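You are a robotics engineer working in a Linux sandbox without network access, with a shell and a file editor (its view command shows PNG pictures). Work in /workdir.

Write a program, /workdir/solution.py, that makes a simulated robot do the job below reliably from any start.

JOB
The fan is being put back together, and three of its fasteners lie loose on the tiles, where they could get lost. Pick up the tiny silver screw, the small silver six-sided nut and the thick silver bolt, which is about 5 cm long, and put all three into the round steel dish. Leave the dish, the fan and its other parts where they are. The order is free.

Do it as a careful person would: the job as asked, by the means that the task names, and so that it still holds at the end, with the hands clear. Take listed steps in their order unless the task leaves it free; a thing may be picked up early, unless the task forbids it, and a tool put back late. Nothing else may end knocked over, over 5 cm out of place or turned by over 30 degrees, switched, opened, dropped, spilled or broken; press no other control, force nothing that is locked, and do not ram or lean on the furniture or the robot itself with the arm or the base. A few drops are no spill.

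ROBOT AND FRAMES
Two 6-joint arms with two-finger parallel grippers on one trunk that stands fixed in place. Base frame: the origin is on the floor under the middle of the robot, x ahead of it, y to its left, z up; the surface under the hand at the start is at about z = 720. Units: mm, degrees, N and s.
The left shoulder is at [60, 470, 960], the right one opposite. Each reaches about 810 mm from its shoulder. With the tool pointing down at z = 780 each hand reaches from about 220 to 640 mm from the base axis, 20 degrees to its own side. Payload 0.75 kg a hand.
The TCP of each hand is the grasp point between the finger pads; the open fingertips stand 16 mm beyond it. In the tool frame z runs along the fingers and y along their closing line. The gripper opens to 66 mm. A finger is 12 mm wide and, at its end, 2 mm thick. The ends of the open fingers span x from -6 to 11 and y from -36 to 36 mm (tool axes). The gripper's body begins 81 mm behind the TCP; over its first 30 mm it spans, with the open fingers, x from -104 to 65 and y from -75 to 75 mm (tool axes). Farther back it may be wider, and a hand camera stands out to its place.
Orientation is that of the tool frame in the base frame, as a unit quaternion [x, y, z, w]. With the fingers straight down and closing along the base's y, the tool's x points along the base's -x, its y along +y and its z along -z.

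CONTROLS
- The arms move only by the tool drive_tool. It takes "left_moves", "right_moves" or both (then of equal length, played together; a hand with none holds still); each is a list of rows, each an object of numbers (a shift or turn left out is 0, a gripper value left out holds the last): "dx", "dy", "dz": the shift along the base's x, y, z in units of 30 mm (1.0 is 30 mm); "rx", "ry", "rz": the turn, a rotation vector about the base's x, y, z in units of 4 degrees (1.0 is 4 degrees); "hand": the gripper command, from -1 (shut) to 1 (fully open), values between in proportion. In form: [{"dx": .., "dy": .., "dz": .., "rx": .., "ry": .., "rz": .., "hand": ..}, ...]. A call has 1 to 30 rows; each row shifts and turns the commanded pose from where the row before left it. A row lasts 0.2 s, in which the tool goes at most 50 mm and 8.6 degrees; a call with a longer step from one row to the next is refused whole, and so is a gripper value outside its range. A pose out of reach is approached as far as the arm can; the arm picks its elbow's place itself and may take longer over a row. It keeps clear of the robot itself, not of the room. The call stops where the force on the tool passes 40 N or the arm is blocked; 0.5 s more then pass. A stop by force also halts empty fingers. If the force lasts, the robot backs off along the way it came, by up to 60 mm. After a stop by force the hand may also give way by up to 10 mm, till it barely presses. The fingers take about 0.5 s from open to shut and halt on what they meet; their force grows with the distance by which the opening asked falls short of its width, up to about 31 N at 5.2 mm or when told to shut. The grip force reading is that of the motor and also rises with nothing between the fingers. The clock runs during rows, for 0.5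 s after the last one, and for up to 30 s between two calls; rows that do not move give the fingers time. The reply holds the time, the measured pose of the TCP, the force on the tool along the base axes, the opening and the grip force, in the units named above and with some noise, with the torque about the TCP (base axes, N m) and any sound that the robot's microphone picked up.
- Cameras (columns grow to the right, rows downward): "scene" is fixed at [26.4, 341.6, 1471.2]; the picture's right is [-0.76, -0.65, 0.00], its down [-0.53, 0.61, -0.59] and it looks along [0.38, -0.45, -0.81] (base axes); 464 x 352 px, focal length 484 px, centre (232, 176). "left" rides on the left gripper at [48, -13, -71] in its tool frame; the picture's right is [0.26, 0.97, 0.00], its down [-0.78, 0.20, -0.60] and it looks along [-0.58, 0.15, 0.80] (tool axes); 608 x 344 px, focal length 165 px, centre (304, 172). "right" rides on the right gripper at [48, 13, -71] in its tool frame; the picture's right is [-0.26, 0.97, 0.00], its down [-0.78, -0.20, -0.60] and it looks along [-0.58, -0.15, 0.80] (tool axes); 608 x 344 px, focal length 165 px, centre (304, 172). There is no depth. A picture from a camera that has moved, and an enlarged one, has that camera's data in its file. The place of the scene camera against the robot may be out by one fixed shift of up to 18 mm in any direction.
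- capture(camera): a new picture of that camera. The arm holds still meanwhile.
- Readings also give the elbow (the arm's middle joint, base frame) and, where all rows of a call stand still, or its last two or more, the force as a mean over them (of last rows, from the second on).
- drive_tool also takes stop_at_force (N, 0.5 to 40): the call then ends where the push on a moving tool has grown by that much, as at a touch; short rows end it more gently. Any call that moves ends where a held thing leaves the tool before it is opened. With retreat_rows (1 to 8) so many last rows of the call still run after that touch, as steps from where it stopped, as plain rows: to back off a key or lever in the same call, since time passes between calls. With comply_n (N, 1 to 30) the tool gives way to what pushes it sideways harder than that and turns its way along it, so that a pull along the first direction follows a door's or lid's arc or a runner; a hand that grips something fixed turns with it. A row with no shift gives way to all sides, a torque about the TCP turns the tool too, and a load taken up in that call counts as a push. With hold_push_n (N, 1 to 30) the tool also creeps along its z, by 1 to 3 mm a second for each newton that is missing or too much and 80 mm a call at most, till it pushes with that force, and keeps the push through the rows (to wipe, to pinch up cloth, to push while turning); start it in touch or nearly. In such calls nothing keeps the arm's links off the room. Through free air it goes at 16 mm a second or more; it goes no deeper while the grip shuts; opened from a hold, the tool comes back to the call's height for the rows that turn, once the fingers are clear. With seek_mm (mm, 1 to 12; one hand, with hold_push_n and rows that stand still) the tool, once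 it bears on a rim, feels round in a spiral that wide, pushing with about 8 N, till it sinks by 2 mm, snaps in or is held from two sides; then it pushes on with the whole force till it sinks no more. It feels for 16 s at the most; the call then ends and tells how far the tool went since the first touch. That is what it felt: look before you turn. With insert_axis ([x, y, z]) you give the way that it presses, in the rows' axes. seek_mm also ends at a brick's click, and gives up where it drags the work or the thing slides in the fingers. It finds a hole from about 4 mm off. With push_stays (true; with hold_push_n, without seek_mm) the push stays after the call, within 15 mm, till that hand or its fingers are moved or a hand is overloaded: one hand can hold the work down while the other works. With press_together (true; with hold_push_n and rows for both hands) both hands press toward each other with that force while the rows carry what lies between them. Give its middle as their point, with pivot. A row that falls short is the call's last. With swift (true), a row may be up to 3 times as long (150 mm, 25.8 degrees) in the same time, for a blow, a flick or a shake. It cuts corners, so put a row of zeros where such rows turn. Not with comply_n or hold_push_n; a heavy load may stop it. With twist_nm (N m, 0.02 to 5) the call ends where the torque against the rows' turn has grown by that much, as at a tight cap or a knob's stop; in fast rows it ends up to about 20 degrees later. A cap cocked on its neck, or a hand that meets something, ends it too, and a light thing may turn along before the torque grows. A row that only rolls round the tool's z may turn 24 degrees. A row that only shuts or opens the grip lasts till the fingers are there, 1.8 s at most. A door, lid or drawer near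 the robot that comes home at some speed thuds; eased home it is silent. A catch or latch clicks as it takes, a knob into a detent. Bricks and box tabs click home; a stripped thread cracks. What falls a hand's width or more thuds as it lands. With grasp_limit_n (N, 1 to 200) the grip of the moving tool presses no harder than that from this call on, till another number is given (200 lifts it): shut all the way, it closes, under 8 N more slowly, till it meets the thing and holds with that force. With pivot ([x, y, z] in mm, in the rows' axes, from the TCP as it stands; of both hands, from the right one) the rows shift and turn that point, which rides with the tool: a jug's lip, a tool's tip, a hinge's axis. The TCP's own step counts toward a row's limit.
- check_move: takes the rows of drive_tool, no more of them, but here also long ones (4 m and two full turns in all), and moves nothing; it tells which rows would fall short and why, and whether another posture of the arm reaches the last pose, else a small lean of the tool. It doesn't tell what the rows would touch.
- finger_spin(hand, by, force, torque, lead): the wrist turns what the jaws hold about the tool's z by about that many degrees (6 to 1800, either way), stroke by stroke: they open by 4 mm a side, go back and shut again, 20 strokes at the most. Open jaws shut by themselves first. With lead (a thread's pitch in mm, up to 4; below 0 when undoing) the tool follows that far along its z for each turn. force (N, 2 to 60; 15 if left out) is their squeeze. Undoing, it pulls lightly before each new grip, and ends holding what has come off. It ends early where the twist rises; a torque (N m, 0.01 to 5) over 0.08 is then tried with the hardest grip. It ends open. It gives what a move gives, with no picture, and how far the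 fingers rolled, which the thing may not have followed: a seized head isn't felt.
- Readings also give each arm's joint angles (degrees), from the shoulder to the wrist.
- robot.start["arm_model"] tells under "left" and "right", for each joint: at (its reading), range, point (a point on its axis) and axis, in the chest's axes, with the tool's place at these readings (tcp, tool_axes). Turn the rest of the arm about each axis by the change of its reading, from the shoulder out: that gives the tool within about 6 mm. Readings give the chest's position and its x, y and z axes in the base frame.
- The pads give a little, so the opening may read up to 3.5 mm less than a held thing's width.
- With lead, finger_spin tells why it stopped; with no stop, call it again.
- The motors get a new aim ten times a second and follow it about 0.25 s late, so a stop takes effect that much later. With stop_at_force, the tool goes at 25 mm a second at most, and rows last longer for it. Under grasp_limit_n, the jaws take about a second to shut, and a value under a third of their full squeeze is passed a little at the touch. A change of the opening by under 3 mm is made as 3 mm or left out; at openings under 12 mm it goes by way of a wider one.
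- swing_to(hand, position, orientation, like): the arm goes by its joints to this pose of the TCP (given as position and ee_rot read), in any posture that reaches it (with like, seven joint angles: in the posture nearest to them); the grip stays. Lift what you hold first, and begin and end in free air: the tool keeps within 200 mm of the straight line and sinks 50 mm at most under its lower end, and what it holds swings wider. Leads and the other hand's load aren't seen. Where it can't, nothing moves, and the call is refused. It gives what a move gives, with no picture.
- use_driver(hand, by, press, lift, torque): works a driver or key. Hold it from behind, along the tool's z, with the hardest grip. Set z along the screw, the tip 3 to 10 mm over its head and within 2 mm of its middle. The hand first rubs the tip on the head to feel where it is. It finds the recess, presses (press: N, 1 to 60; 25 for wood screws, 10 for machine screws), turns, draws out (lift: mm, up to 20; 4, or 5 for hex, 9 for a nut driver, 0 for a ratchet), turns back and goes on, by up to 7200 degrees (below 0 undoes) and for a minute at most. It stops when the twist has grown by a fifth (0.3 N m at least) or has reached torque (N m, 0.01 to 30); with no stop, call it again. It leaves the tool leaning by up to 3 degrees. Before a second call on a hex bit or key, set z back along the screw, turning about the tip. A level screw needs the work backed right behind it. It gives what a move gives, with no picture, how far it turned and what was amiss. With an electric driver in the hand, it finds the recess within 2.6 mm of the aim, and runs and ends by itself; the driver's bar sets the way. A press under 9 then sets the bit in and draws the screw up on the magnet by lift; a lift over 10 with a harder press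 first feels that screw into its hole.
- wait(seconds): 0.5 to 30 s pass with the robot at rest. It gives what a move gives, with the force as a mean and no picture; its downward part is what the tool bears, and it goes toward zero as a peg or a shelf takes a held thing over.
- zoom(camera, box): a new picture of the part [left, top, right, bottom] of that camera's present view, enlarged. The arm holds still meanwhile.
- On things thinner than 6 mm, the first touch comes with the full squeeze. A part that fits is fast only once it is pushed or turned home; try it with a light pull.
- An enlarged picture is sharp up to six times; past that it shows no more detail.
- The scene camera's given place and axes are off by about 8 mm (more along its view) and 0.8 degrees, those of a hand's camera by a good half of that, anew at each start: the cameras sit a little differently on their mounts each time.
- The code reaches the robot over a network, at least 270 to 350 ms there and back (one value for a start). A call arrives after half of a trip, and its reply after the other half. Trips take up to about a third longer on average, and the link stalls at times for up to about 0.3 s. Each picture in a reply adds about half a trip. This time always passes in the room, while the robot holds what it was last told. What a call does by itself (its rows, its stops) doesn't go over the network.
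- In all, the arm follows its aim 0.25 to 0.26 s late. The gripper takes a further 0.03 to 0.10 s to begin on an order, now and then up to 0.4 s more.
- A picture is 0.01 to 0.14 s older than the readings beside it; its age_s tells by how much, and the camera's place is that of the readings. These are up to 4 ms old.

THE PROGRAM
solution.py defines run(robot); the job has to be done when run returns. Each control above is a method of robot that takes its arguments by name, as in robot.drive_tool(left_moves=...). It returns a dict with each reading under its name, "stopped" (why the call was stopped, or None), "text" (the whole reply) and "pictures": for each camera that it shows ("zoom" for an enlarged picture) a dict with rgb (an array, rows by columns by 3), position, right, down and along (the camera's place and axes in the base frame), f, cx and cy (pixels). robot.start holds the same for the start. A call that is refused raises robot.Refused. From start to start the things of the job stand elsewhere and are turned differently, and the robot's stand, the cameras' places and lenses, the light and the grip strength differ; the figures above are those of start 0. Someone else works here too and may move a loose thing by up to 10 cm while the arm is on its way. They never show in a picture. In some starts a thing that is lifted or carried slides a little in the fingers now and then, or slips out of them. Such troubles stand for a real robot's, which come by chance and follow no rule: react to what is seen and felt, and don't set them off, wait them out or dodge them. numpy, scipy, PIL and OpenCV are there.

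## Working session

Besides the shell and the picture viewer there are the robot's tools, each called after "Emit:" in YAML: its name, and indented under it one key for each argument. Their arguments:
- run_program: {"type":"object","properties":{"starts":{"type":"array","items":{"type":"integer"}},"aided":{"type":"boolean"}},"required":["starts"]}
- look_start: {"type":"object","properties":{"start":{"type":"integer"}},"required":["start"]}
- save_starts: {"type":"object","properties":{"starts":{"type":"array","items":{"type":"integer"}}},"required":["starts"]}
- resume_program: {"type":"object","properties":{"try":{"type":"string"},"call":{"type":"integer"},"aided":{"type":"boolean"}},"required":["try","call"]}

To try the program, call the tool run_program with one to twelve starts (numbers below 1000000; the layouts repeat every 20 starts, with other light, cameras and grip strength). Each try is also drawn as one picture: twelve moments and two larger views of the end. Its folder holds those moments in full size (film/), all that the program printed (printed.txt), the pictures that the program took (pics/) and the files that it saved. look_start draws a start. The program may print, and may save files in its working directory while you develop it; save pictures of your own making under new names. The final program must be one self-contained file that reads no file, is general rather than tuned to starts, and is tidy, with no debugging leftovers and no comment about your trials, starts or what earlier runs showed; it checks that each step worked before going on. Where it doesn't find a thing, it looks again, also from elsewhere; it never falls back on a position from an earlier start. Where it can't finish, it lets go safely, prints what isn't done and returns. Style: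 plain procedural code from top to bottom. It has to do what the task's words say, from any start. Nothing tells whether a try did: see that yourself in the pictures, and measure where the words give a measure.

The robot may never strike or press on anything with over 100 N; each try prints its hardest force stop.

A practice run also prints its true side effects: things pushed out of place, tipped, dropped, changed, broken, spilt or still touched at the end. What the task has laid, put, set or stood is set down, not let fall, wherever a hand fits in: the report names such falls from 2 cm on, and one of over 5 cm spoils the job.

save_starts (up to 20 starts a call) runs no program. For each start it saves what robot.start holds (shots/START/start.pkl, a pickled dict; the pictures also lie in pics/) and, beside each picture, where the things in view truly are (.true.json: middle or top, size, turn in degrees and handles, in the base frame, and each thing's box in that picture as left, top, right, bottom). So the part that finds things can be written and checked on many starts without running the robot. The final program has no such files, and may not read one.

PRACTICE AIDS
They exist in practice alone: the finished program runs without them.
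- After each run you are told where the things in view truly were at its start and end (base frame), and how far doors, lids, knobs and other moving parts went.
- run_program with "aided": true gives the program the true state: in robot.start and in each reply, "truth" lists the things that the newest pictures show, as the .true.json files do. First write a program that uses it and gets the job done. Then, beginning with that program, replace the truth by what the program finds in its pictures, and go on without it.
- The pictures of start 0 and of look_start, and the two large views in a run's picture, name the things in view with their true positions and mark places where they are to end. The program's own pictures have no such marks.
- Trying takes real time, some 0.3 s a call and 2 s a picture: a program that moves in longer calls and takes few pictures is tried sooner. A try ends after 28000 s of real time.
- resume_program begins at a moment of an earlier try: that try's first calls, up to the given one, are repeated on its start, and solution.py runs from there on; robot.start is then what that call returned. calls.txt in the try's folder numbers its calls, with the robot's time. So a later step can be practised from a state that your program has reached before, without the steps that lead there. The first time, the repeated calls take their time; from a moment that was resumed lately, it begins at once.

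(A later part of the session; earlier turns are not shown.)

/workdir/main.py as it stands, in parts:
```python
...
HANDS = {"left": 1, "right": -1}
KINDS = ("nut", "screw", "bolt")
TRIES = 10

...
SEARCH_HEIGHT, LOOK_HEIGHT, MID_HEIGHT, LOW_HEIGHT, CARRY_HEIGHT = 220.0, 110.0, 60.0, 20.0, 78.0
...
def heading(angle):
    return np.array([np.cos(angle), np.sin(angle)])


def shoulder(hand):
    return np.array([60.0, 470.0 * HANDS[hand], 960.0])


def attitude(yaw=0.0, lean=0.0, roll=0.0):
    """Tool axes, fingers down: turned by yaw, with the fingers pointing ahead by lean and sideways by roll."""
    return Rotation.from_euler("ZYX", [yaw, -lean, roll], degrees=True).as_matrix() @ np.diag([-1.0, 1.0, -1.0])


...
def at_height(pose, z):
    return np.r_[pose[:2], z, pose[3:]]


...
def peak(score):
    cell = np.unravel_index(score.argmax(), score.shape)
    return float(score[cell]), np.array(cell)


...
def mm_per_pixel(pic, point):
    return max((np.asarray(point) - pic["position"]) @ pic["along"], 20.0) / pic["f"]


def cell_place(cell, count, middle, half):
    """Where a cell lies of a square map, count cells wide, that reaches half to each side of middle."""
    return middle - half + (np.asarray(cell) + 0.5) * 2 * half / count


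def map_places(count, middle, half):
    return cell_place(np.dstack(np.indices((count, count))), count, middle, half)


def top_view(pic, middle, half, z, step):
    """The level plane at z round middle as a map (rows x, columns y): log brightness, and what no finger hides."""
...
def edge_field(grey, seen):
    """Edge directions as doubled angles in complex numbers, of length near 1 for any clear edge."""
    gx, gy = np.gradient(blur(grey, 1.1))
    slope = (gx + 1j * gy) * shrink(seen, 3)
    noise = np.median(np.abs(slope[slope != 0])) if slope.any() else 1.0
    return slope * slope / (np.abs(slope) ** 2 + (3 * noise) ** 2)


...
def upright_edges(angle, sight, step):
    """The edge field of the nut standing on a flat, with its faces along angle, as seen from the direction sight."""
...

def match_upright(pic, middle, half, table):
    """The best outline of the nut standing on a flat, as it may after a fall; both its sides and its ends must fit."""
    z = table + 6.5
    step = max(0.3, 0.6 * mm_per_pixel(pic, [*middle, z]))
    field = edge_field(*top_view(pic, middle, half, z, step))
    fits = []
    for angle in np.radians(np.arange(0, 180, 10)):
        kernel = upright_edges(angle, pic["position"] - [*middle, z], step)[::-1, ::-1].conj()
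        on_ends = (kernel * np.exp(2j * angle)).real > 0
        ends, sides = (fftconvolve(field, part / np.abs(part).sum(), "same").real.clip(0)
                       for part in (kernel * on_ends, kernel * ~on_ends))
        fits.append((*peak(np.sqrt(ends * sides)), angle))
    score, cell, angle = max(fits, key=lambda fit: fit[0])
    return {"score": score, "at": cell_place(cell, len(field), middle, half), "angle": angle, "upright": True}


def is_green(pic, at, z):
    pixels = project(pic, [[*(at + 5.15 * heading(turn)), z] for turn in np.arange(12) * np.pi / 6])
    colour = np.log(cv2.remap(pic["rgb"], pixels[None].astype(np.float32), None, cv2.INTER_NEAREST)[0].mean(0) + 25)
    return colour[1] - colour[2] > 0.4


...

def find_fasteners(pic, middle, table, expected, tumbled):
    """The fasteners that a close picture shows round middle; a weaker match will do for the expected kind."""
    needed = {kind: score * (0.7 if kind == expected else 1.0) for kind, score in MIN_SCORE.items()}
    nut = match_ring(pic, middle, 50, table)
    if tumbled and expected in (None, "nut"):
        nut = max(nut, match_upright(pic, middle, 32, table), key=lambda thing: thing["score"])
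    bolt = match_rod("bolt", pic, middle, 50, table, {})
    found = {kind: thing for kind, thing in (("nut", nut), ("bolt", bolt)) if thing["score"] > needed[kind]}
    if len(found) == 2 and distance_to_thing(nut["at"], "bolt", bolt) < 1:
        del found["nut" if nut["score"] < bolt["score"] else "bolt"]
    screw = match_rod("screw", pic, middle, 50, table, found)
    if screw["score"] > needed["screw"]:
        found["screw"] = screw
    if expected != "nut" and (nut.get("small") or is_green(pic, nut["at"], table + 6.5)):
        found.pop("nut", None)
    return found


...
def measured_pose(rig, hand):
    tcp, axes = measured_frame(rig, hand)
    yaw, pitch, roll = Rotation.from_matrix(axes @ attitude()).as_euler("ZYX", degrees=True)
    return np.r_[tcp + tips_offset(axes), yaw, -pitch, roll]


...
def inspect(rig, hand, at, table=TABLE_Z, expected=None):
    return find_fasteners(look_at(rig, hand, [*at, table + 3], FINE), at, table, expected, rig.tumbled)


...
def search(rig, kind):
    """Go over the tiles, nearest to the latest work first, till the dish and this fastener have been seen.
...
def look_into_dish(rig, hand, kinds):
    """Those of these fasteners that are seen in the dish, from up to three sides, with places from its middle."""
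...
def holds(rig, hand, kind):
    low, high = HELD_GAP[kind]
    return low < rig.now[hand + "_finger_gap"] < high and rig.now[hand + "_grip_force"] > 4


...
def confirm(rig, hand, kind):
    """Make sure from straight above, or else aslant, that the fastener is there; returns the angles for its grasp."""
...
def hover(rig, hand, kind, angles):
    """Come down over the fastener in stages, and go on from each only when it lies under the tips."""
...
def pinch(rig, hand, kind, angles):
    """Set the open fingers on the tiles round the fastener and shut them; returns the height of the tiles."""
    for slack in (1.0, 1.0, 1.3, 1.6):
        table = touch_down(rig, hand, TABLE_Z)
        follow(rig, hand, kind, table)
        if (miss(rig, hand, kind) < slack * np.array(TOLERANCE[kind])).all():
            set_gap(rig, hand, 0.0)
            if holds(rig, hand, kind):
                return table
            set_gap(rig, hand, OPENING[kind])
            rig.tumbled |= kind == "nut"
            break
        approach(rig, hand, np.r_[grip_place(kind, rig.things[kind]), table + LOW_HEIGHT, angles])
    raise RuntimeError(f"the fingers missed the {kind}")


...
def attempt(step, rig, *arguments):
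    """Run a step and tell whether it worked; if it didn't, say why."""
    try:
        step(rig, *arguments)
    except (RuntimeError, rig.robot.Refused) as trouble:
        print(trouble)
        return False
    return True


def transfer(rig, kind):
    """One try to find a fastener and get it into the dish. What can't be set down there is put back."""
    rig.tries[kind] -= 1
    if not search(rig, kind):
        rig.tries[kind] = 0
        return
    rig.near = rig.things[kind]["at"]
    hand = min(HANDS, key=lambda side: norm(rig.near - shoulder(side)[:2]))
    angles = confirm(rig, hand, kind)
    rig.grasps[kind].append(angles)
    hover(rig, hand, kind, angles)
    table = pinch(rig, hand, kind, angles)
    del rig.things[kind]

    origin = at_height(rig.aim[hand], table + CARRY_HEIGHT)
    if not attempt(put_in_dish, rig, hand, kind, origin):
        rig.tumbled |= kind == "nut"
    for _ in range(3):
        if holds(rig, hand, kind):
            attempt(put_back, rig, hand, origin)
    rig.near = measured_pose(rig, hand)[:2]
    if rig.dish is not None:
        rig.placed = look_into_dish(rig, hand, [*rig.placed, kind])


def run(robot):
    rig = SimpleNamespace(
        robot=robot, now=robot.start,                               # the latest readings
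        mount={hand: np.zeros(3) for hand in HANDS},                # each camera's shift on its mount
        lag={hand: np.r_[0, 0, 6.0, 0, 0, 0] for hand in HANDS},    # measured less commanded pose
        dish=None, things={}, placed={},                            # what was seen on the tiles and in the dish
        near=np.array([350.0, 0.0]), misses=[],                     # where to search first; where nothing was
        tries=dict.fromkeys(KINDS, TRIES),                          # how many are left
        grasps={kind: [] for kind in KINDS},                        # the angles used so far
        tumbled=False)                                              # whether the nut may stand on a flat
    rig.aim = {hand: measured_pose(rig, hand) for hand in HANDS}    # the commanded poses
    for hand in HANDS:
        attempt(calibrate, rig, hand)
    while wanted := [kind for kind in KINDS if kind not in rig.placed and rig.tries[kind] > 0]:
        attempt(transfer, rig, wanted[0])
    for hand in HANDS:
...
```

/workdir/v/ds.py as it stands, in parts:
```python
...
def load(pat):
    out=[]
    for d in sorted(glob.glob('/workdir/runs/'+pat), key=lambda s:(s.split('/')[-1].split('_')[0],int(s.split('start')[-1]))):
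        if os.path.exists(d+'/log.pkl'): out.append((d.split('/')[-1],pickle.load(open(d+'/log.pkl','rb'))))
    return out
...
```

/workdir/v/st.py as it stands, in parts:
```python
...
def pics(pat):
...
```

```bash
cd /workdir; python3 - <<'E'
s=open('main.py').read()
def rep(a,b):
    global s
    assert s.count(a)==1,(s.count(a),a)
    s=s.replace(a,b)
a=s.index('def match_upright'); b=s.index('def is_green')
s=s[:a]+'''def match_upright(pic, middle, half, table):
    """The best outline of the nut standing on a flat: its ends and its sides must both fit, and not run on as lines."""
    z = table + 6.5
    step = max(0.3, 0.6 * mm_per_pixel(pic, [*middle, z]))
    field = edge_field(*top_view(pic, middle, half, z, step))
    inner = norm(map_places(len(field), middle, half) - middle, axis=2) < half - 14
    fits = []
    for angle in np.radians(np.arange(0, 180, 10)):
        kernel = upright_edges(angle, pic["position"] - [*middle, z], step)[::-1, ::-1].conj()
        score = inner
        for way in (angle, angle + np.pi / 2):
            part = kernel * ((kernel * np.exp(2j * way)).real < 0)
            fit = fftconvolve(field, part / np.abs(part).sum(), "same").real.clip(0)
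            beyond = sum(np.roll(fit, np.round(side / step * heading(way)).astype(int), (0, 1)) for side in (-14, 14))
            score = score * np.sqrt((fit - 0.4 * beyond).clip(0))
        fits.append((*peak(score), angle))
    score, cell, angle = max(fits, key=lambda fit: fit[0])
    return {"score": score, "at": cell_place(cell, len(field), middle, half), "angle": angle, "upright": True}


'''+s[b:]
rep('def find_fasteners(pic, middle, table, expected, tumbled):','def find_fasteners(pic, middle, table, expected, upright):')
rep('    if tumbled and expected in (None, "nut"):\n        nut = max(nut, match_upright(pic, middle, 32, table)','    if upright and expected in (None, "nut"):\n        nut = max(nut, match_upright(pic, middle, 44, table)')
rep('expected, rig.tumbled)','expected, rig.upright)')
rep('''            rig.tumbled |= kind == "nut"
            break''','''            break''')
rep('''    if not attempt(put_in_dish, rig, hand, kind, origin):
        rig.tumbled |= kind == "nut"
''','''    attempt(put_in_dish, rig, hand, kind, origin)
''')
rep('''    """Run a step and tell whether it worked; if it didn't, say why."""
    try:
        step(rig, *arguments)
    except (RuntimeError, rig.robot.Refused) as trouble:
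        print(trouble)
        return False
    return True
''','''    """Run a step; if it fails, say why."""
    try:
        step(rig, *arguments)
    except (RuntimeError, rig.robot.Refused) as trouble:
        print(trouble)
''')
a=s.index('def transfer'); 
s=s[:a]+'''def transfer(rig, kind):
    """Take a fastener that has been seen to the dish, or back if it can't be set down there; returns the hand used."""
    rig.near = rig.things[kind]["at"]
    hand = nearest_hand(rig.near)
    angles = confirm(rig, hand, kind)
    rig.grasps[kind].append(angles)
    hover(rig, hand, kind, angles)
    table = pinch(rig, hand, kind, angles)
    del rig.things[kind]

    origin = at_height(rig.aim[hand], table + CARRY_HEIGHT)
    attempt(put_in_dish, rig, hand, kind, origin)
    for _ in range(3):
        if holds(rig, hand, kind):
            attempt(put_back, rig, hand, origin)
    rig.near = measured_pose(rig, hand)[:2]
    return hand


def fetch(rig, kind):
    """One try for a fastener: search the tiles, take it to the dish and see what lies in there."""
    rig.tries[kind] -= 1
    if search(rig, kind):
        hand = transfer(rig, kind)
    else:
        hand, rig.tries[kind] = nearest_hand(rig.near), 0
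    if rig.dish is not None:
        rig.placed = look_into_dish(rig, hand, [*rig.placed, kind])


def run(robot):
    rig = SimpleNamespace(
        robot=robot, now=robot.start,                               # the latest readings
        mount={hand: np.zeros(3) for hand in HANDS},                # each camera's shift on its mount
        lag={hand: np.r_[0, 0, 6.0, 0, 0, 0] for hand in HANDS},    # measured less commanded pose
        dish=None, things={}, placed={},                            # what was seen on the tiles and in the dish
        near=np.array([350.0, 0.0]),                                # where to search first
        grasps={kind: [] for kind in KINDS})                        # the angles used so far
    rig.aim = {hand: measured_pose(rig, hand) for hand in HANDS}    # the commanded poses
    for hand in HANDS:
        attempt(calibrate, rig, hand)

    for last_round in (False, True):
        rig.tries = dict.fromkeys(KINDS, TRIES)
        rig.misses = []                                             # places where a closer look showed nothing
        rig.upright = last_round and "nut" not in rig.placed        # a nut that fell may stand on a flat
        while wanted := [kind for kind in KINDS if kind not in rig.placed and rig.tries[kind] > 0]:
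            attempt(fetch, rig, wanted[0])

    for hand in HANDS:
        attempt(park, rig, hand)
    for kind in KINDS:
        print(f"The {kind} is in the dish." if kind in rig.placed else f"Not done: the {kind} isn't seen in the dish.")
'''
rep('''def attitude(''','''def nearest_hand(at):
    return min(HANDS, key=lambda hand: norm(at - shoulder(hand)[:2]))


def attitude(''')
rep('TRIES = 10','TRIES = 8                                   # for each fastener in each of two rounds')
open('main.py','w').write(s)
E
awk 'length>120{print FILENAME": "FNR": "length}' main.py; cd v; python3 - <<'E'
from st import *
import pickle,time
S=pickle.load(open('upset2.pkl','rb'))
o={}
for s in S:
    t=m.match_upright(s[4],s[5],44,s[6]); o.setdefault(s[0]+('D' if s[3]=='look_into_dish' else ''),[]).append(int(t['score']*100))
for k in o: print(k,sorted(o[k],reverse=k[0]=='j')[:22])
E
```

```text
UP [38, 40, 42, 43, 43, 44, 44, 45, 45, 45, 45, 45, 45, 46, 46, 49, 49, 49, 49, 50, 51, 51]
junk [47, 44, 43, 36, 36, 35, 35, 33, 32, 32, 31, 31, 31, 31, 31, 31, 30, 30, 29, 29, 29, 29]
junkD [42, 40, 40, 39, 38, 35, 31, 29, 29, 27, 24, 21, 19]
UPD [21, 26, 27, 29, 34, 40, 44, 48, 48, 50, 59, 61]
```

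Emit:
run_program:
  starts: [120,122,123,128,129,130,131,132,133,134,135,136]
  aided: true

```text
start 120: the program ran to its end; ended at 500 s after 376 calls; force stops 0; side effects: none; picture: runs/013_start120/film.png
truly, at the start (base frame, mm): plate screw middle [455.0, 160.0, 722.0], turned -90.0 degrees; steel parts dish middle [381.0, 12.0, 741.0], turned -136.0 degrees; pivot nut middle [376.0, 225.0, 723.0], turned -20.0 degrees; pivot bolt middle [413.0, -150.0, 725.0], turned -90.0 degrees; speed knob middle [626.0, 50.0, 737.0], turned -50.0 degrees
truly, at the end (base frame, mm): plate screw middle [416.0, 20.0, 737.0], turned -111.0 degrees; steel parts dish middle [381.0, 12.0, 741.0], turned -136.0 degrees; pivot nut middle [352.0, 33.0, 737.0], turned 119.0 degrees; pivot bolt middle [380.0, -27.0, 739.0], turned -90.0 degrees
truly, parts that move: fan rotor turns from 0 (shut) to 360 (open) degrees: 0 at the start, 0 to 0 on the way, 0 at the end
the nut slipped out
The nut is in the dish.
The screw is in the dish.
The bolt is in the dish.

start 122: the program ran to its end; ended at 1031 s after 789 calls; force stops 0; side effects: none; picture: runs/013_start122/film.png
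truly, at the start (base frame, mm): plate screw middle [405.0, 160.0, 722.0], turned -90.0 degrees; steel parts dish middle [310.0, -10.0, 741.0], turned -108.0 degrees; pivot nut middle [529.0, 360.0, 723.0], turned 6.0 degrees; pivot bolt middle [363.0, -150.0, 725.0], turned -90.0 degrees; front guard middle [793.0, 129.0, 930.0], turned 18.0 degrees; speed knob middle [576.0, 50.0, 737.0], turned -50.0 degrees; fan rotor middle [815.0, 128.0, 899.0], turned to 0.0 degrees (shut 0.0, open 360.0)
truly, at the end (base frame, mm): plate screw middle [332.0, 4.0, 737.0], turned -82.0 degrees; steel parts dish middle [310.0, -10.0, 741.0], turned -108.0 degrees; pivot nut middle [331.0, -22.0, 740.0], turned -32.0 degrees; pivot bolt middle [277.0, -28.0, 740.0], turned -96.0 degrees
truly, parts that move: fan rotor turns from 0 (shut) to 360 (open) degrees: 0 at the start, 0 to 0 on the way, 0 at the end
the nut went out of sight
the nut is not where it was seen
the nut slipped out
the nut is not where it was seen
the nut is not where it was seen
The nut is in the dish.
The screw is in the dish.
The bolt is in the dish.

start 123: the program ran to its end; ended at 376 s after 280 calls; force stops 0; side effects: none; picture: runs/013_start123/film.png
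truly, at the start (base frame, mm): steel parts dish middle [317.0, -15.0, 741.0], turned -10.0 degrees; pivot nut middle [451.0, 186.0, 723.0], turned 98.0 degrees; pivot bolt middle [363.0, -150.0, 725.0], turned -90.0 degrees; speed knob middle [576.0, 50.0, 737.0], turned -50.0 degrees
truly, at the end (base frame, mm): plate screw middle [298.0, -19.0, 737.0], turned 63.0 degrees; steel parts dish middle [317.0, -15.0, 741.0], turned -10.0 degrees; pivot nut middle [337.0, 4.0, 737.0], turned -62.0 degrees; pivot bolt middle [327.0, -54.0, 739.0], turned -93.0 degrees
truly, parts that move: fan rotor turns from 0 (shut) to 360 (open) degrees: 0 at the start, 0 to 0 on the way, 0 at the end
the nut slipped out
The nut is in the dish.
The screw is in the dish.
The bolt is in the dish.

start 128: the program ran to its end; ended at 351 s after 256 calls; force stops 0; side effects: none; picture: runs/013_start128/film.png
truly, at the start (base frame, mm): steel parts dish middle [366.0, -33.0, 741.0], turned -101.0 degrees; pivot nut middle [449.0, 240.0, 723.0], turned 27.0 degrees; pivot bolt middle [413.0, -200.0, 725.0], turned -90.0 degrees; speed knob middle [626.0, 0.0, 737.0], turned -50.0 degrees
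truly, at the end (base frame, mm): plate screw middle [391.0, -19.0, 737.0], turned -128.0 degrees; steel parts dish middle [366.0, -33.0, 741.0], turned -101.0 degrees; pivot nut middle [340.0, -12.0, 737.0], turned -30.0 degrees; pivot bolt middle [357.0, -65.0, 739.0], turned -91.0 degrees
truly, parts that move: fan rotor turns from 0 (shut) to 360 (open) degrees: 0 at the start, 0 to 0 on the way, 0 at the end
the nut slipped out
The nut is in the dish.
The screw is in the dish.
The bolt is in the dish.

start 129: the program ran to its end; ended at 366 s after 272 calls; force stops 0; side effects: none; picture: runs/013_start129/film.png
truly, at the start (base frame, mm): steel parts dish middle [377.0, 45.0, 741.0], turned 123.0 degrees; pivot nut middle [435.0, 260.0, 723.0], turned 129.0 degrees; pivot bolt middle [363.0, -100.0, 725.0], turned -90.0 degrees; speed knob middle [576.0, 100.0, 737.0], turned -50.0 degrees; front guard middle [793.0, 179.0, 930.0], turned 18.0 degrees; fan rotor middle [815.0, 178.0, 899.0], turned to 0.0 degrees (shut 0.0, open 360.0)
truly, at the end (base frame, mm): plate screw middle [353.0, 47.0, 737.0], turned -84.0 degrees; steel parts dish middle [377.0, 45.0, 741.0], turned 123.0 degrees; pivot nut middle [400.0, 43.0, 737.0], turned -64.0 degrees; pivot bolt middle [378.0, 4.0, 740.0], turned -76.0 degrees; speed knob middle [576.0, 100.0, 737.0], turned -50.0 degrees
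truly, parts that move: fan rotor turns from 0 (shut) to 360 (open) degrees: 0 at the start, 0 to 0 on the way, 0 at the end
the nut slipped out
The nut is in the dish.
The screw is in the dish.
The bolt is in the dish.

start 130: the program ran to its end; ended at 391 s after 276 calls; force stops 0; side effects: none; picture: runs/013_start130/film.png
truly, at the start (base frame, mm): steel parts dish middle [304.0, -21.0, 741.0], turned 171.0 degrees; pivot nut middle [444.0, 262.0, 723.0], turned -176.0 degrees; pivot bolt middle [363.0, -200.0, 725.0], turned -90.0 degrees; speed knob middle [576.0, 0.0, 737.0], turned -50.0 degrees
truly, at the end (base frame, mm): plate screw middle [285.0, -32.0, 737.0], turned -108.0 degrees; steel parts dish middle [304.0, -21.0, 741.0], turned 171.0 degrees; pivot nut middle [327.0, 2.0, 737.0], turned 63.0 degrees; pivot bolt middle [292.0, -16.0, 739.0], turned -75.0 degrees
truly, parts that move: fan rotor turns from 0 (shut) to 360 (open) degrees: 0 at the start, 0 to 0 on the way, 0 at the end
the nut went out of sight
the nut is not where it was seen
the nut slipped out
The nut is in the dish.
The screw is in the dish.
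The bolt is in the dish.

start 131: the program ran to its end; ended at 783 s after 581 calls; force stops 0; side effects: none; picture: runs/013_start131/film.png
truly, at the start (base frame, mm): steel parts dish middle [315.0, -27.0, 741.0], turned 76.0 degrees; pivot nut middle [354.0, 141.0, 723.0], turned -3.0 degrees; pivot bolt middle [363.0, -150.0, 725.0], turned -90.0 degrees; speed knob middle [576.0, 50.0, 737.0], turned -50.0 degrees
truly, at the end (base frame, mm): plate screw middle [326.0, 3.0, 737.0], turned -87.0 degrees; steel parts dish middle [315.0, -27.0, 741.0], turned 76.0 degrees; pivot nut middle [300.0, 0.0, 740.0], turned 33.0 degrees; pivot bolt middle [298.0, -52.0, 740.0], turned -87.0 degrees
truly, parts that move: fan rotor turns from 0 (shut) to 360 (open) degrees: 0 at the start, 0 to 0 on the way, 0 at the end
the nut slipped out
the nut is not where it was seen
the nut has moved
The nut is in the dish.
The screw is in the dish.
The bolt is in the dish.

start 132: the program ran to its end; ended at 424 s after 293 calls; force stops 0; side effects: none; picture: runs/013_start132/film.png
truly, at the start (base frame, mm): steel parts dish middle [324.0, -28.0, 741.0], turned 31.0 degrees; pivot nut middle [518.0, 153.0, 723.0], turned -79.0 degrees; pivot bolt middle [363.0, -200.0, 725.0], turned -90.0 degrees; speed knob middle [576.0, 0.0, 737.0], turned -50.0 degrees; front guard middle [793.0, 79.0, 930.0], turned 18.0 degrees; fan rotor middle [815.0, 78.0, 899.0], turned to 0.0 degrees (shut 0.0, open 360.0)
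truly, at the end (base frame, mm): plate screw middle [301.0, -35.0, 737.0], turned -92.0 degrees; steel parts dish middle [324.0, -28.0, 741.0], turned 31.0 degrees; pivot nut middle [340.0, -9.0, 737.0], turned -63.0 degrees; pivot bolt middle [336.0, -56.0, 740.0], turned -74.0 degrees
truly, parts that move: fan rotor turns from 0 (shut) to 360 (open) degrees: 0 at the start, 0 to 0 on the way, 0 at the end; swivel neck turns from -40 (shut) to 40 (open) degrees: -24.6 at the start, -24.6 to -24.6 on the way, -24.6 at the end
the nut slipped out
The nut is in the dish.
The screw is in the dish.
The bolt is in the dish.

start 133: the program ran to its end; ended at 370 s after 269 calls; force stops 0; side effects: none; picture: runs/013_start133/film.png
truly, at the start (base frame, mm): steel parts dish middle [314.0, 15.0, 741.0], turned -148.0 degrees; pivot nut middle [314.0, 265.0, 723.0], turned -73.0 degrees; pivot bolt middle [363.0, -150.0, 725.0], turned -90.0 degrees; speed knob middle [576.0, 50.0, 737.0], turned -50.0 degrees; front guard middle [793.0, 129.0, 930.0], turned 18.0 degrees; cross-head screwdriver middle [725.0, -144.0, 733.0], turned 93.0 degrees; mains cord middle [700.0, -180.0, 731.0]; fan rotor middle [815.0, 128.0, 899.0], turned to 0.0 degrees (shut 0.0, open 360.0)
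truly, at the end (base frame, mm): plate screw middle [288.0, 19.0, 737.0], turned -74.0 degrees; steel parts dish middle [314.0, 15.0, 741.0], turned -148.0 degrees; pivot nut middle [343.0, 27.0, 737.0], turned 67.0 degrees; pivot bolt middle [314.0, -24.0, 739.0], turned -92.0 degrees
truly, parts that move: fan rotor turns from 0 (shut) to 360 (open) degrees: 0 at the start, 0 to 0 on the way, 0 at the end
the nut slipped out
The nut is in the dish.
The screw is in the dish.
The bolt is in the dish.

start 134: the program ran to its end; ended at 735 s after 561 calls; force stops 0; side effects: none; picture: runs/013_start134/film.png
truly, at the start (base frame, mm): steel parts dish middle [365.0, 21.0, 741.0], turned -14.0 degrees; pivot nut middle [398.0, 294.0, 723.0], turned -117.0 degrees; pivot bolt middle [363.0, -150.0, 725.0], turned -90.0 degrees; speed knob middle [576.0, 50.0, 737.0], turned -50.0 degrees; front guard middle [793.0, 129.0, 930.0], turned 18.0 degrees
truly, at the end (base frame, mm): plate screw middle [391.0, 38.0, 737.0], turned -103.0 degrees; steel parts dish middle [365.0, 21.0, 741.0], turned -14.0 degrees; pivot nut middle [331.0, 36.0, 741.0], turned 180.0 degrees; pivot bolt middle [349.0, -9.0, 740.0], turned -94.0 degrees
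truly, parts that move: fan rotor turns from 0 (shut) to 360 (open) degrees: 0 at the start, 0 to 0 on the way, 0 at the end
the nut slipped out
The nut is in the dish.
The screw is in the dish.
The bolt is in the dish.

start 135: the program ran to its end; ended at 746 s after 569 calls; force stops 0; side effects: pivot nut was let fall 3 cm into its place; picture: runs/013_start135/film.png
truly, at the start (base frame, mm): steel parts dish middle [320.0, 4.0, 741.0], turned -112.0 degrees; pivot nut middle [382.0, 127.0, 723.0], turned -25.0 degrees; pivot bolt middle [363.0, -150.0, 725.0], turned -90.0 degrees; speed knob middle [576.0, 50.0, 737.0], turned -50.0 degrees; front guard middle [793.0, 129.0, 930.0], turned 18.0 degrees
truly, at the end (base frame, mm): plate screw middle [308.0, -13.0, 737.0], turned 69.0 degrees; steel parts dish middle [320.0, 4.0, 741.0], turned -112.0 degrees; pivot nut middle [339.0, 38.0, 737.0], turned -131.0 degrees; pivot bolt middle [293.0, 3.0, 739.0], turned -93.0 degrees
truly, parts that move: fan rotor turns from 0 (shut) to 360 (open) degrees: 0 at the start, 0 to 0 on the way, 0 at the end
the nut slipped out
the fingers missed the nut
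the nut is not where it was seen
The nut is in the dish.
The screw is in the dish.
The bolt is in the dish.

start 136: the program ran to its end; ended at 486 s after 354 calls; force stops 0; side effects: none; picture: runs/013_start136/film.png
truly, at the start (base frame, mm): steel parts dish middle [374.0, 3.0, 741.0], turned 96.0 degrees; pivot nut middle [563.0, 190.0, 723.0], turned -141.0 degrees; pivot bolt middle [413.0, -200.0, 725.0], turned -90.0 degrees; speed knob middle [626.0, 0.0, 737.0], turned -50.0 degrees
truly, at the end (base frame, mm): plate screw middle [356.0, 4.0, 737.0], turned -85.0 degrees; steel parts dish middle [374.0, 3.0, 741.0], turned 97.0 degrees; pivot nut middle [389.0, 27.0, 737.0], turned -179.0 degrees; pivot bolt middle [376.0, -31.0, 740.0], turned -92.0 degrees
truly, parts that move: fan rotor turns from 0 (shut) to 360 (open) degrees: 0 at the start, 0 to 0 on the way, 0 at the end
the nut slipped out
The nut is in the dish.
The screw is in the dish.
The bolt is in the dish.
```

```bash
cd /workdir; rm v/drop.flag; grep -v "z aim\|find_specks\|-> {}\|match_dish\|spot_dish\|travel\|> search\|search  ->\|!!\|confirm  ->\|set_gap (.*66" runs/013_start135/trace.txt | awk '/DROP/{c=1} c==1' | sed 's/  */ /g' | cut -c1-150 | grep -v "find_fasteners.*None, False" | head -150; cd v; python3 - <<'E'
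from st import *
last=None
for e in pics('013_start135'):
    T=e['T'].get('nut')
    if T is not None and (last is None or np.abs(T-last).max()>1.5): print(e['n'],e['stack'],T); last=T
E
```

```text
 48 62.8 DROP nut 2 [357.3 54.7 801.1 -13.3 0.1 -0.2]
 50 66.7 PRINT the nut slipped out
 50 66.7 > look_into_dish (left, (nut))
 97 118.5 > confirm (left, nut)
 97 118.5 plan_grasp (left, nut) -> [ 43.5 -15. 0. ] 
 99 135.1 set_gap (left, 28.00) -> None gap 27.9 
101 138.0 set_gap (left, 28.00) -> None gap 27.9 
103 138.0 plan_grasp (left, nut) -> [ 54.7 -10. 0. ] 
103 138.0 > hover (left, nut, [ 54.7 -10. 0. ])
104 143.3 approach (left, [367.6 66.8 815. 54.7 -10. 0. ]) -> None err [ 1.7 -3.1 1. 0.3 1.1 -0.2] 
105 143.3 find_fasteners (pic, [367.6 66.8], 720.00, nut, False) -> {nut:0.36@[362.7 56.7]/11, screw:0.75@[351.4 67.8]/328} 
105 143.3 miss (left, nut) -> [9.4 1.3] 
106 147.0 approach (left, [362.7 56.7 780. 54.7 -10. 0. ]) -> None err [-0.7 1.9 -1. 0.4 1.2 0. ] 
107 147.0 find_fasteners (pic, [362.7 56.7], 720.00, nut, False) -> {nut:0.31@[366. 65.9]/11} 
107 147.0 miss (left, nut) -> [8.3 0.9] 
108 150.9 approach (left, [366. 65.9 740. 54.7 -10. 0. ]) -> None err [-1.8 1.8 -1.2 0.3 1.3 0.5] 
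109 150.9 find_fasteners (pic, [366. 65.9], 720.00, nut, False) -> {nut:0.31@[366.5 71.4]/-12} 
109 150.9 miss (left, nut) -> [4.3 0.3] 
110 155.3 approach (left, [366.5 71.4 740. 54.7 -10. 0. ]) -> None err [ 0.5 -1.1 1.4 0.3 1.2 0.2] 
111 155.3 find_fasteners (pic, [366.5 71.4], 720.00, nut, False) -> {nut:0.35@[364.9 69.5]/-10} 
111 155.3 miss (left, nut) -> [1.9 1.2] 
111 155.3 > pinch (left, nut, [ 54.7 -10. 0. ])
111 155.3 > touch_down (left, 720.00)
119 164.9 touch_down -> 722.89 
120 164.9 miss (left, nut) -> [1.6 1.8] 
121 167.6 set_gap (left, 0.00) -> None gap 0.0 
122 169.1 set_gap (left, 28.00) -> None gap 27.0 
122 169.1 PRINT the fingers missed the nut
228 295.7 > confirm (left, nut)
228 295.7 plan_grasp (left, nut) -> [ 67.3 -15. 0. ] 
231 309.3 set_gap (left, 28.00) -> None gap 27.9 
233 312.0 set_gap (left, 28.00) -> None gap 27.9 
234 312.0 PRINT the nut is not where it was seen
444 559.6 > look_into_dish (left, (nut))
450 577.0 look_into_dish -> {nut:0.75@[21.7 33.6]/18} [1.5s]
450 577.0 > confirm (left, screw)
450 577.0 plan_grasp (left, screw) -> [-4. 0. 0.] 
452 585.7 set_gap (left, 22.00) -> None gap 21.4 
454 585.7 plan_grasp (left, screw) -> [0. 0. 0.] 
454 585.7 > hover (left, screw, [0. 0. 0.])
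455 590.3 approach (left, [399.2 144.5 815. 0. 0. 0. ]) -> None err [ 2.5 -1.3 2.7 0.1 0.6 -0.3] 
456 590.3 find_fasteners (pic, [402.2 144.5], 720.00, screw, False) -> {screw:0.98@[402. 146.3]/180} 
456 590.3 miss (left, screw) -> [2.7 3.1] 
457 594.3 approach (left, [399. 146.3 780. 0. 0. 0. ]) -> None err [-1.9 0.5 -0.2 0.1 0.3 -0.1] 
458 594.3 find_fasteners (pic, [402. 146.3], 720.00, screw, False) -> {screw:1.00@[401.7 149. ]/180} 
458 594.3 miss (left, screw) -> [1.7 2.3] 
459 598.3 approach (left, [398.7 149. 740. 0. 0. 0. ]) -> None err [-1.9 1.5 -2.3 0.1 0.1 0.1] 
460 598.3 find_fasteners (pic, [401.7 149. ], 720.00, screw, False) -> {screw:0.99@[402. 152.3]/180} 
460 598.3 miss (left, screw) -> [2.2 1.7] 
460 598.3 > pinch (left, screw, [0. 0. 0.])
460 598.3 > touch_down (left, 720.00)
469 608.8 touch_down -> 721.13 
470 608.8 find_fasteners (pic, [402. 152.3], 721.13, screw, False) -> {screw:0.74@[401.2 153.5]/180} 
470 608.8 miss (left, screw) -> [0.9 4. ] 
471 613.3 approach (left, [398.2 153.5 741.1 0. 0. 0. ]) -> None err [0.9 0.2 0.6 0.1 0.3 0.1] 
471 613.3 > touch_down (left, 720.00)
480 623.2 touch_down -> 721.46 
481 623.2 find_fasteners (pic, [401.2 153.5], 721.46, screw, False) -> {screw:0.90@[402. 154.3]/0} 
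481 623.2 miss (left, screw) -> [0.3 0.9] 
482 625.8 set_gap (left, 0.00) -> None gap 5.3 
482 625.8 pinch -> 721.46 [1.4s]
482 625.8 > put_in_dish (left, screw, [401.6 148.5 799.5 0. 0. 0. ])
483 628.2 plan_release (left, screw) -> [301.5 -25.6 734. 0. 0. 0. ] 
485 631.3 plan_release (left, screw) -> [301.3 -34.3 734. 0. 0. 0. ] 
487 633.5 > set_down (left, 735.46)
487 633.5 > touch_down (left, 735.46)
498 647.0 touch_down -> 735.45 
503 652.6 set_gap (left, 15) -> None gap 15.5 
504 654.7 > look_into_dish (left, (nut, screw))
515 659.9 look_into_dish -> {nut:0.77@[21.1 33. ]/17, screw:0.89@[-10.5 -19.8]/173} [4.7s]
515 659.9 > confirm (right, bolt)
515 659.9 plan_grasp (right, bolt) -> [2. 0. 0.] 
518 677.0 set_gap (right, 22.00) -> None gap 21.4 
520 677.0 plan_grasp (right, bolt) -> [3.5 0. 0. ] 
520 677.0 > hover (right, bolt, [3.5 0. 0. ])
521 681.2 approach (right, [ 365.6 -148.2 815. 3.5 0. 0. ]) -> None err [-0.4 -1.4 0.5 0.1 0.3 0.7] 
522 681.2 find_fasteners (pic, [ 365.6 -148.2], 720.00, bolt, False) -> {bolt:0.81@[ 366.3 -147.4]/2} 
522 681.2 miss (right, bolt) -> [1.2 2.2] 
523 684.9 approach (right, [ 366.3 -147.4 780. 3.5 0. 0. ]) -> None err [-2. -2.3 -1.8 0.2 -0.2 0.2] 
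524 684.9 find_fasteners (pic, [ 366.3 -147.4], 720.00, bolt, False) -> {bolt:0.73@[ 365.1 -147.2]/2} 
524 684.9 miss (right, bolt) -> [0.9 2.4] 
525 688.9 approach (right, [ 365.1 -147.2 740. 3.5 0. 0. ]) -> None err [-1.7 -2.7 -1.3 0.2 -0.3 0.1] 
526 688.9 find_fasteners (pic, [ 365.1 -147.2], 720.00, bolt, False) -> {bolt:0.72@[ 365.3 -148.5]/0} 
526 688.9 miss (right, bolt) -> [2. 1.3] 
526 688.9 > pinch (right, bolt, [3.5 0. 0. ])
526 688.9 > touch_down (right, 720.00)
536 700.5 touch_down -> 719.54 
537 700.5 find_fasteners (pic, [ 365.3 -148.5], 719.54, bolt, False) -> {bolt:0.69@[ 363.6 -148.2]/0} 
537 700.5 miss (right, bolt) -> [0.5 0.5] 
538 703.2 set_gap (right, 0.00) -> None gap 6.2 
538 703.2 pinch -> 719.54 
538 703.2 > put_in_dish (right, bolt, [ 367.5 -143.5 797.5 3.5 0. 0. ])
539 705.7 plan_release (right, bolt) -> [298.5 13.9 734. 0. 0. 0. ] 
541 708.5 > set_down (right, 733.54)
541 708.5 > touch_down (right, 733.54)
552 721.9 touch_down -> 733.03 
557 727.6 set_gap (right, 15.20) -> None gap 15.2 
558 729.7 > look_into_dish (right, (nut, screw, bolt))
568 734.8 look_into_dish -> {nut:0.56@[16.8 38.2]/24, screw:0.93@[-12.5 -15.5]/180, bolt:0.81@[-29. -0.5]/0} [3.9s]
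569 745.9 PRINT The nut is in the dish.
569 745.9 PRINT The screw is in the dish.
569 745.9 PRINT The bolt is in the dish.
569 745.9 truth {dish:[320. 4. 741.], nut:[339. 38. 737.], bolt:[293. 3. 739.], screw:[308. -13. 737.]}
1 ['calibrate'] [382. 127. 723.]
54 ['look_into_dish'] [363.  62. 765.]
126 ['search'] [339.  38. 737.]
```

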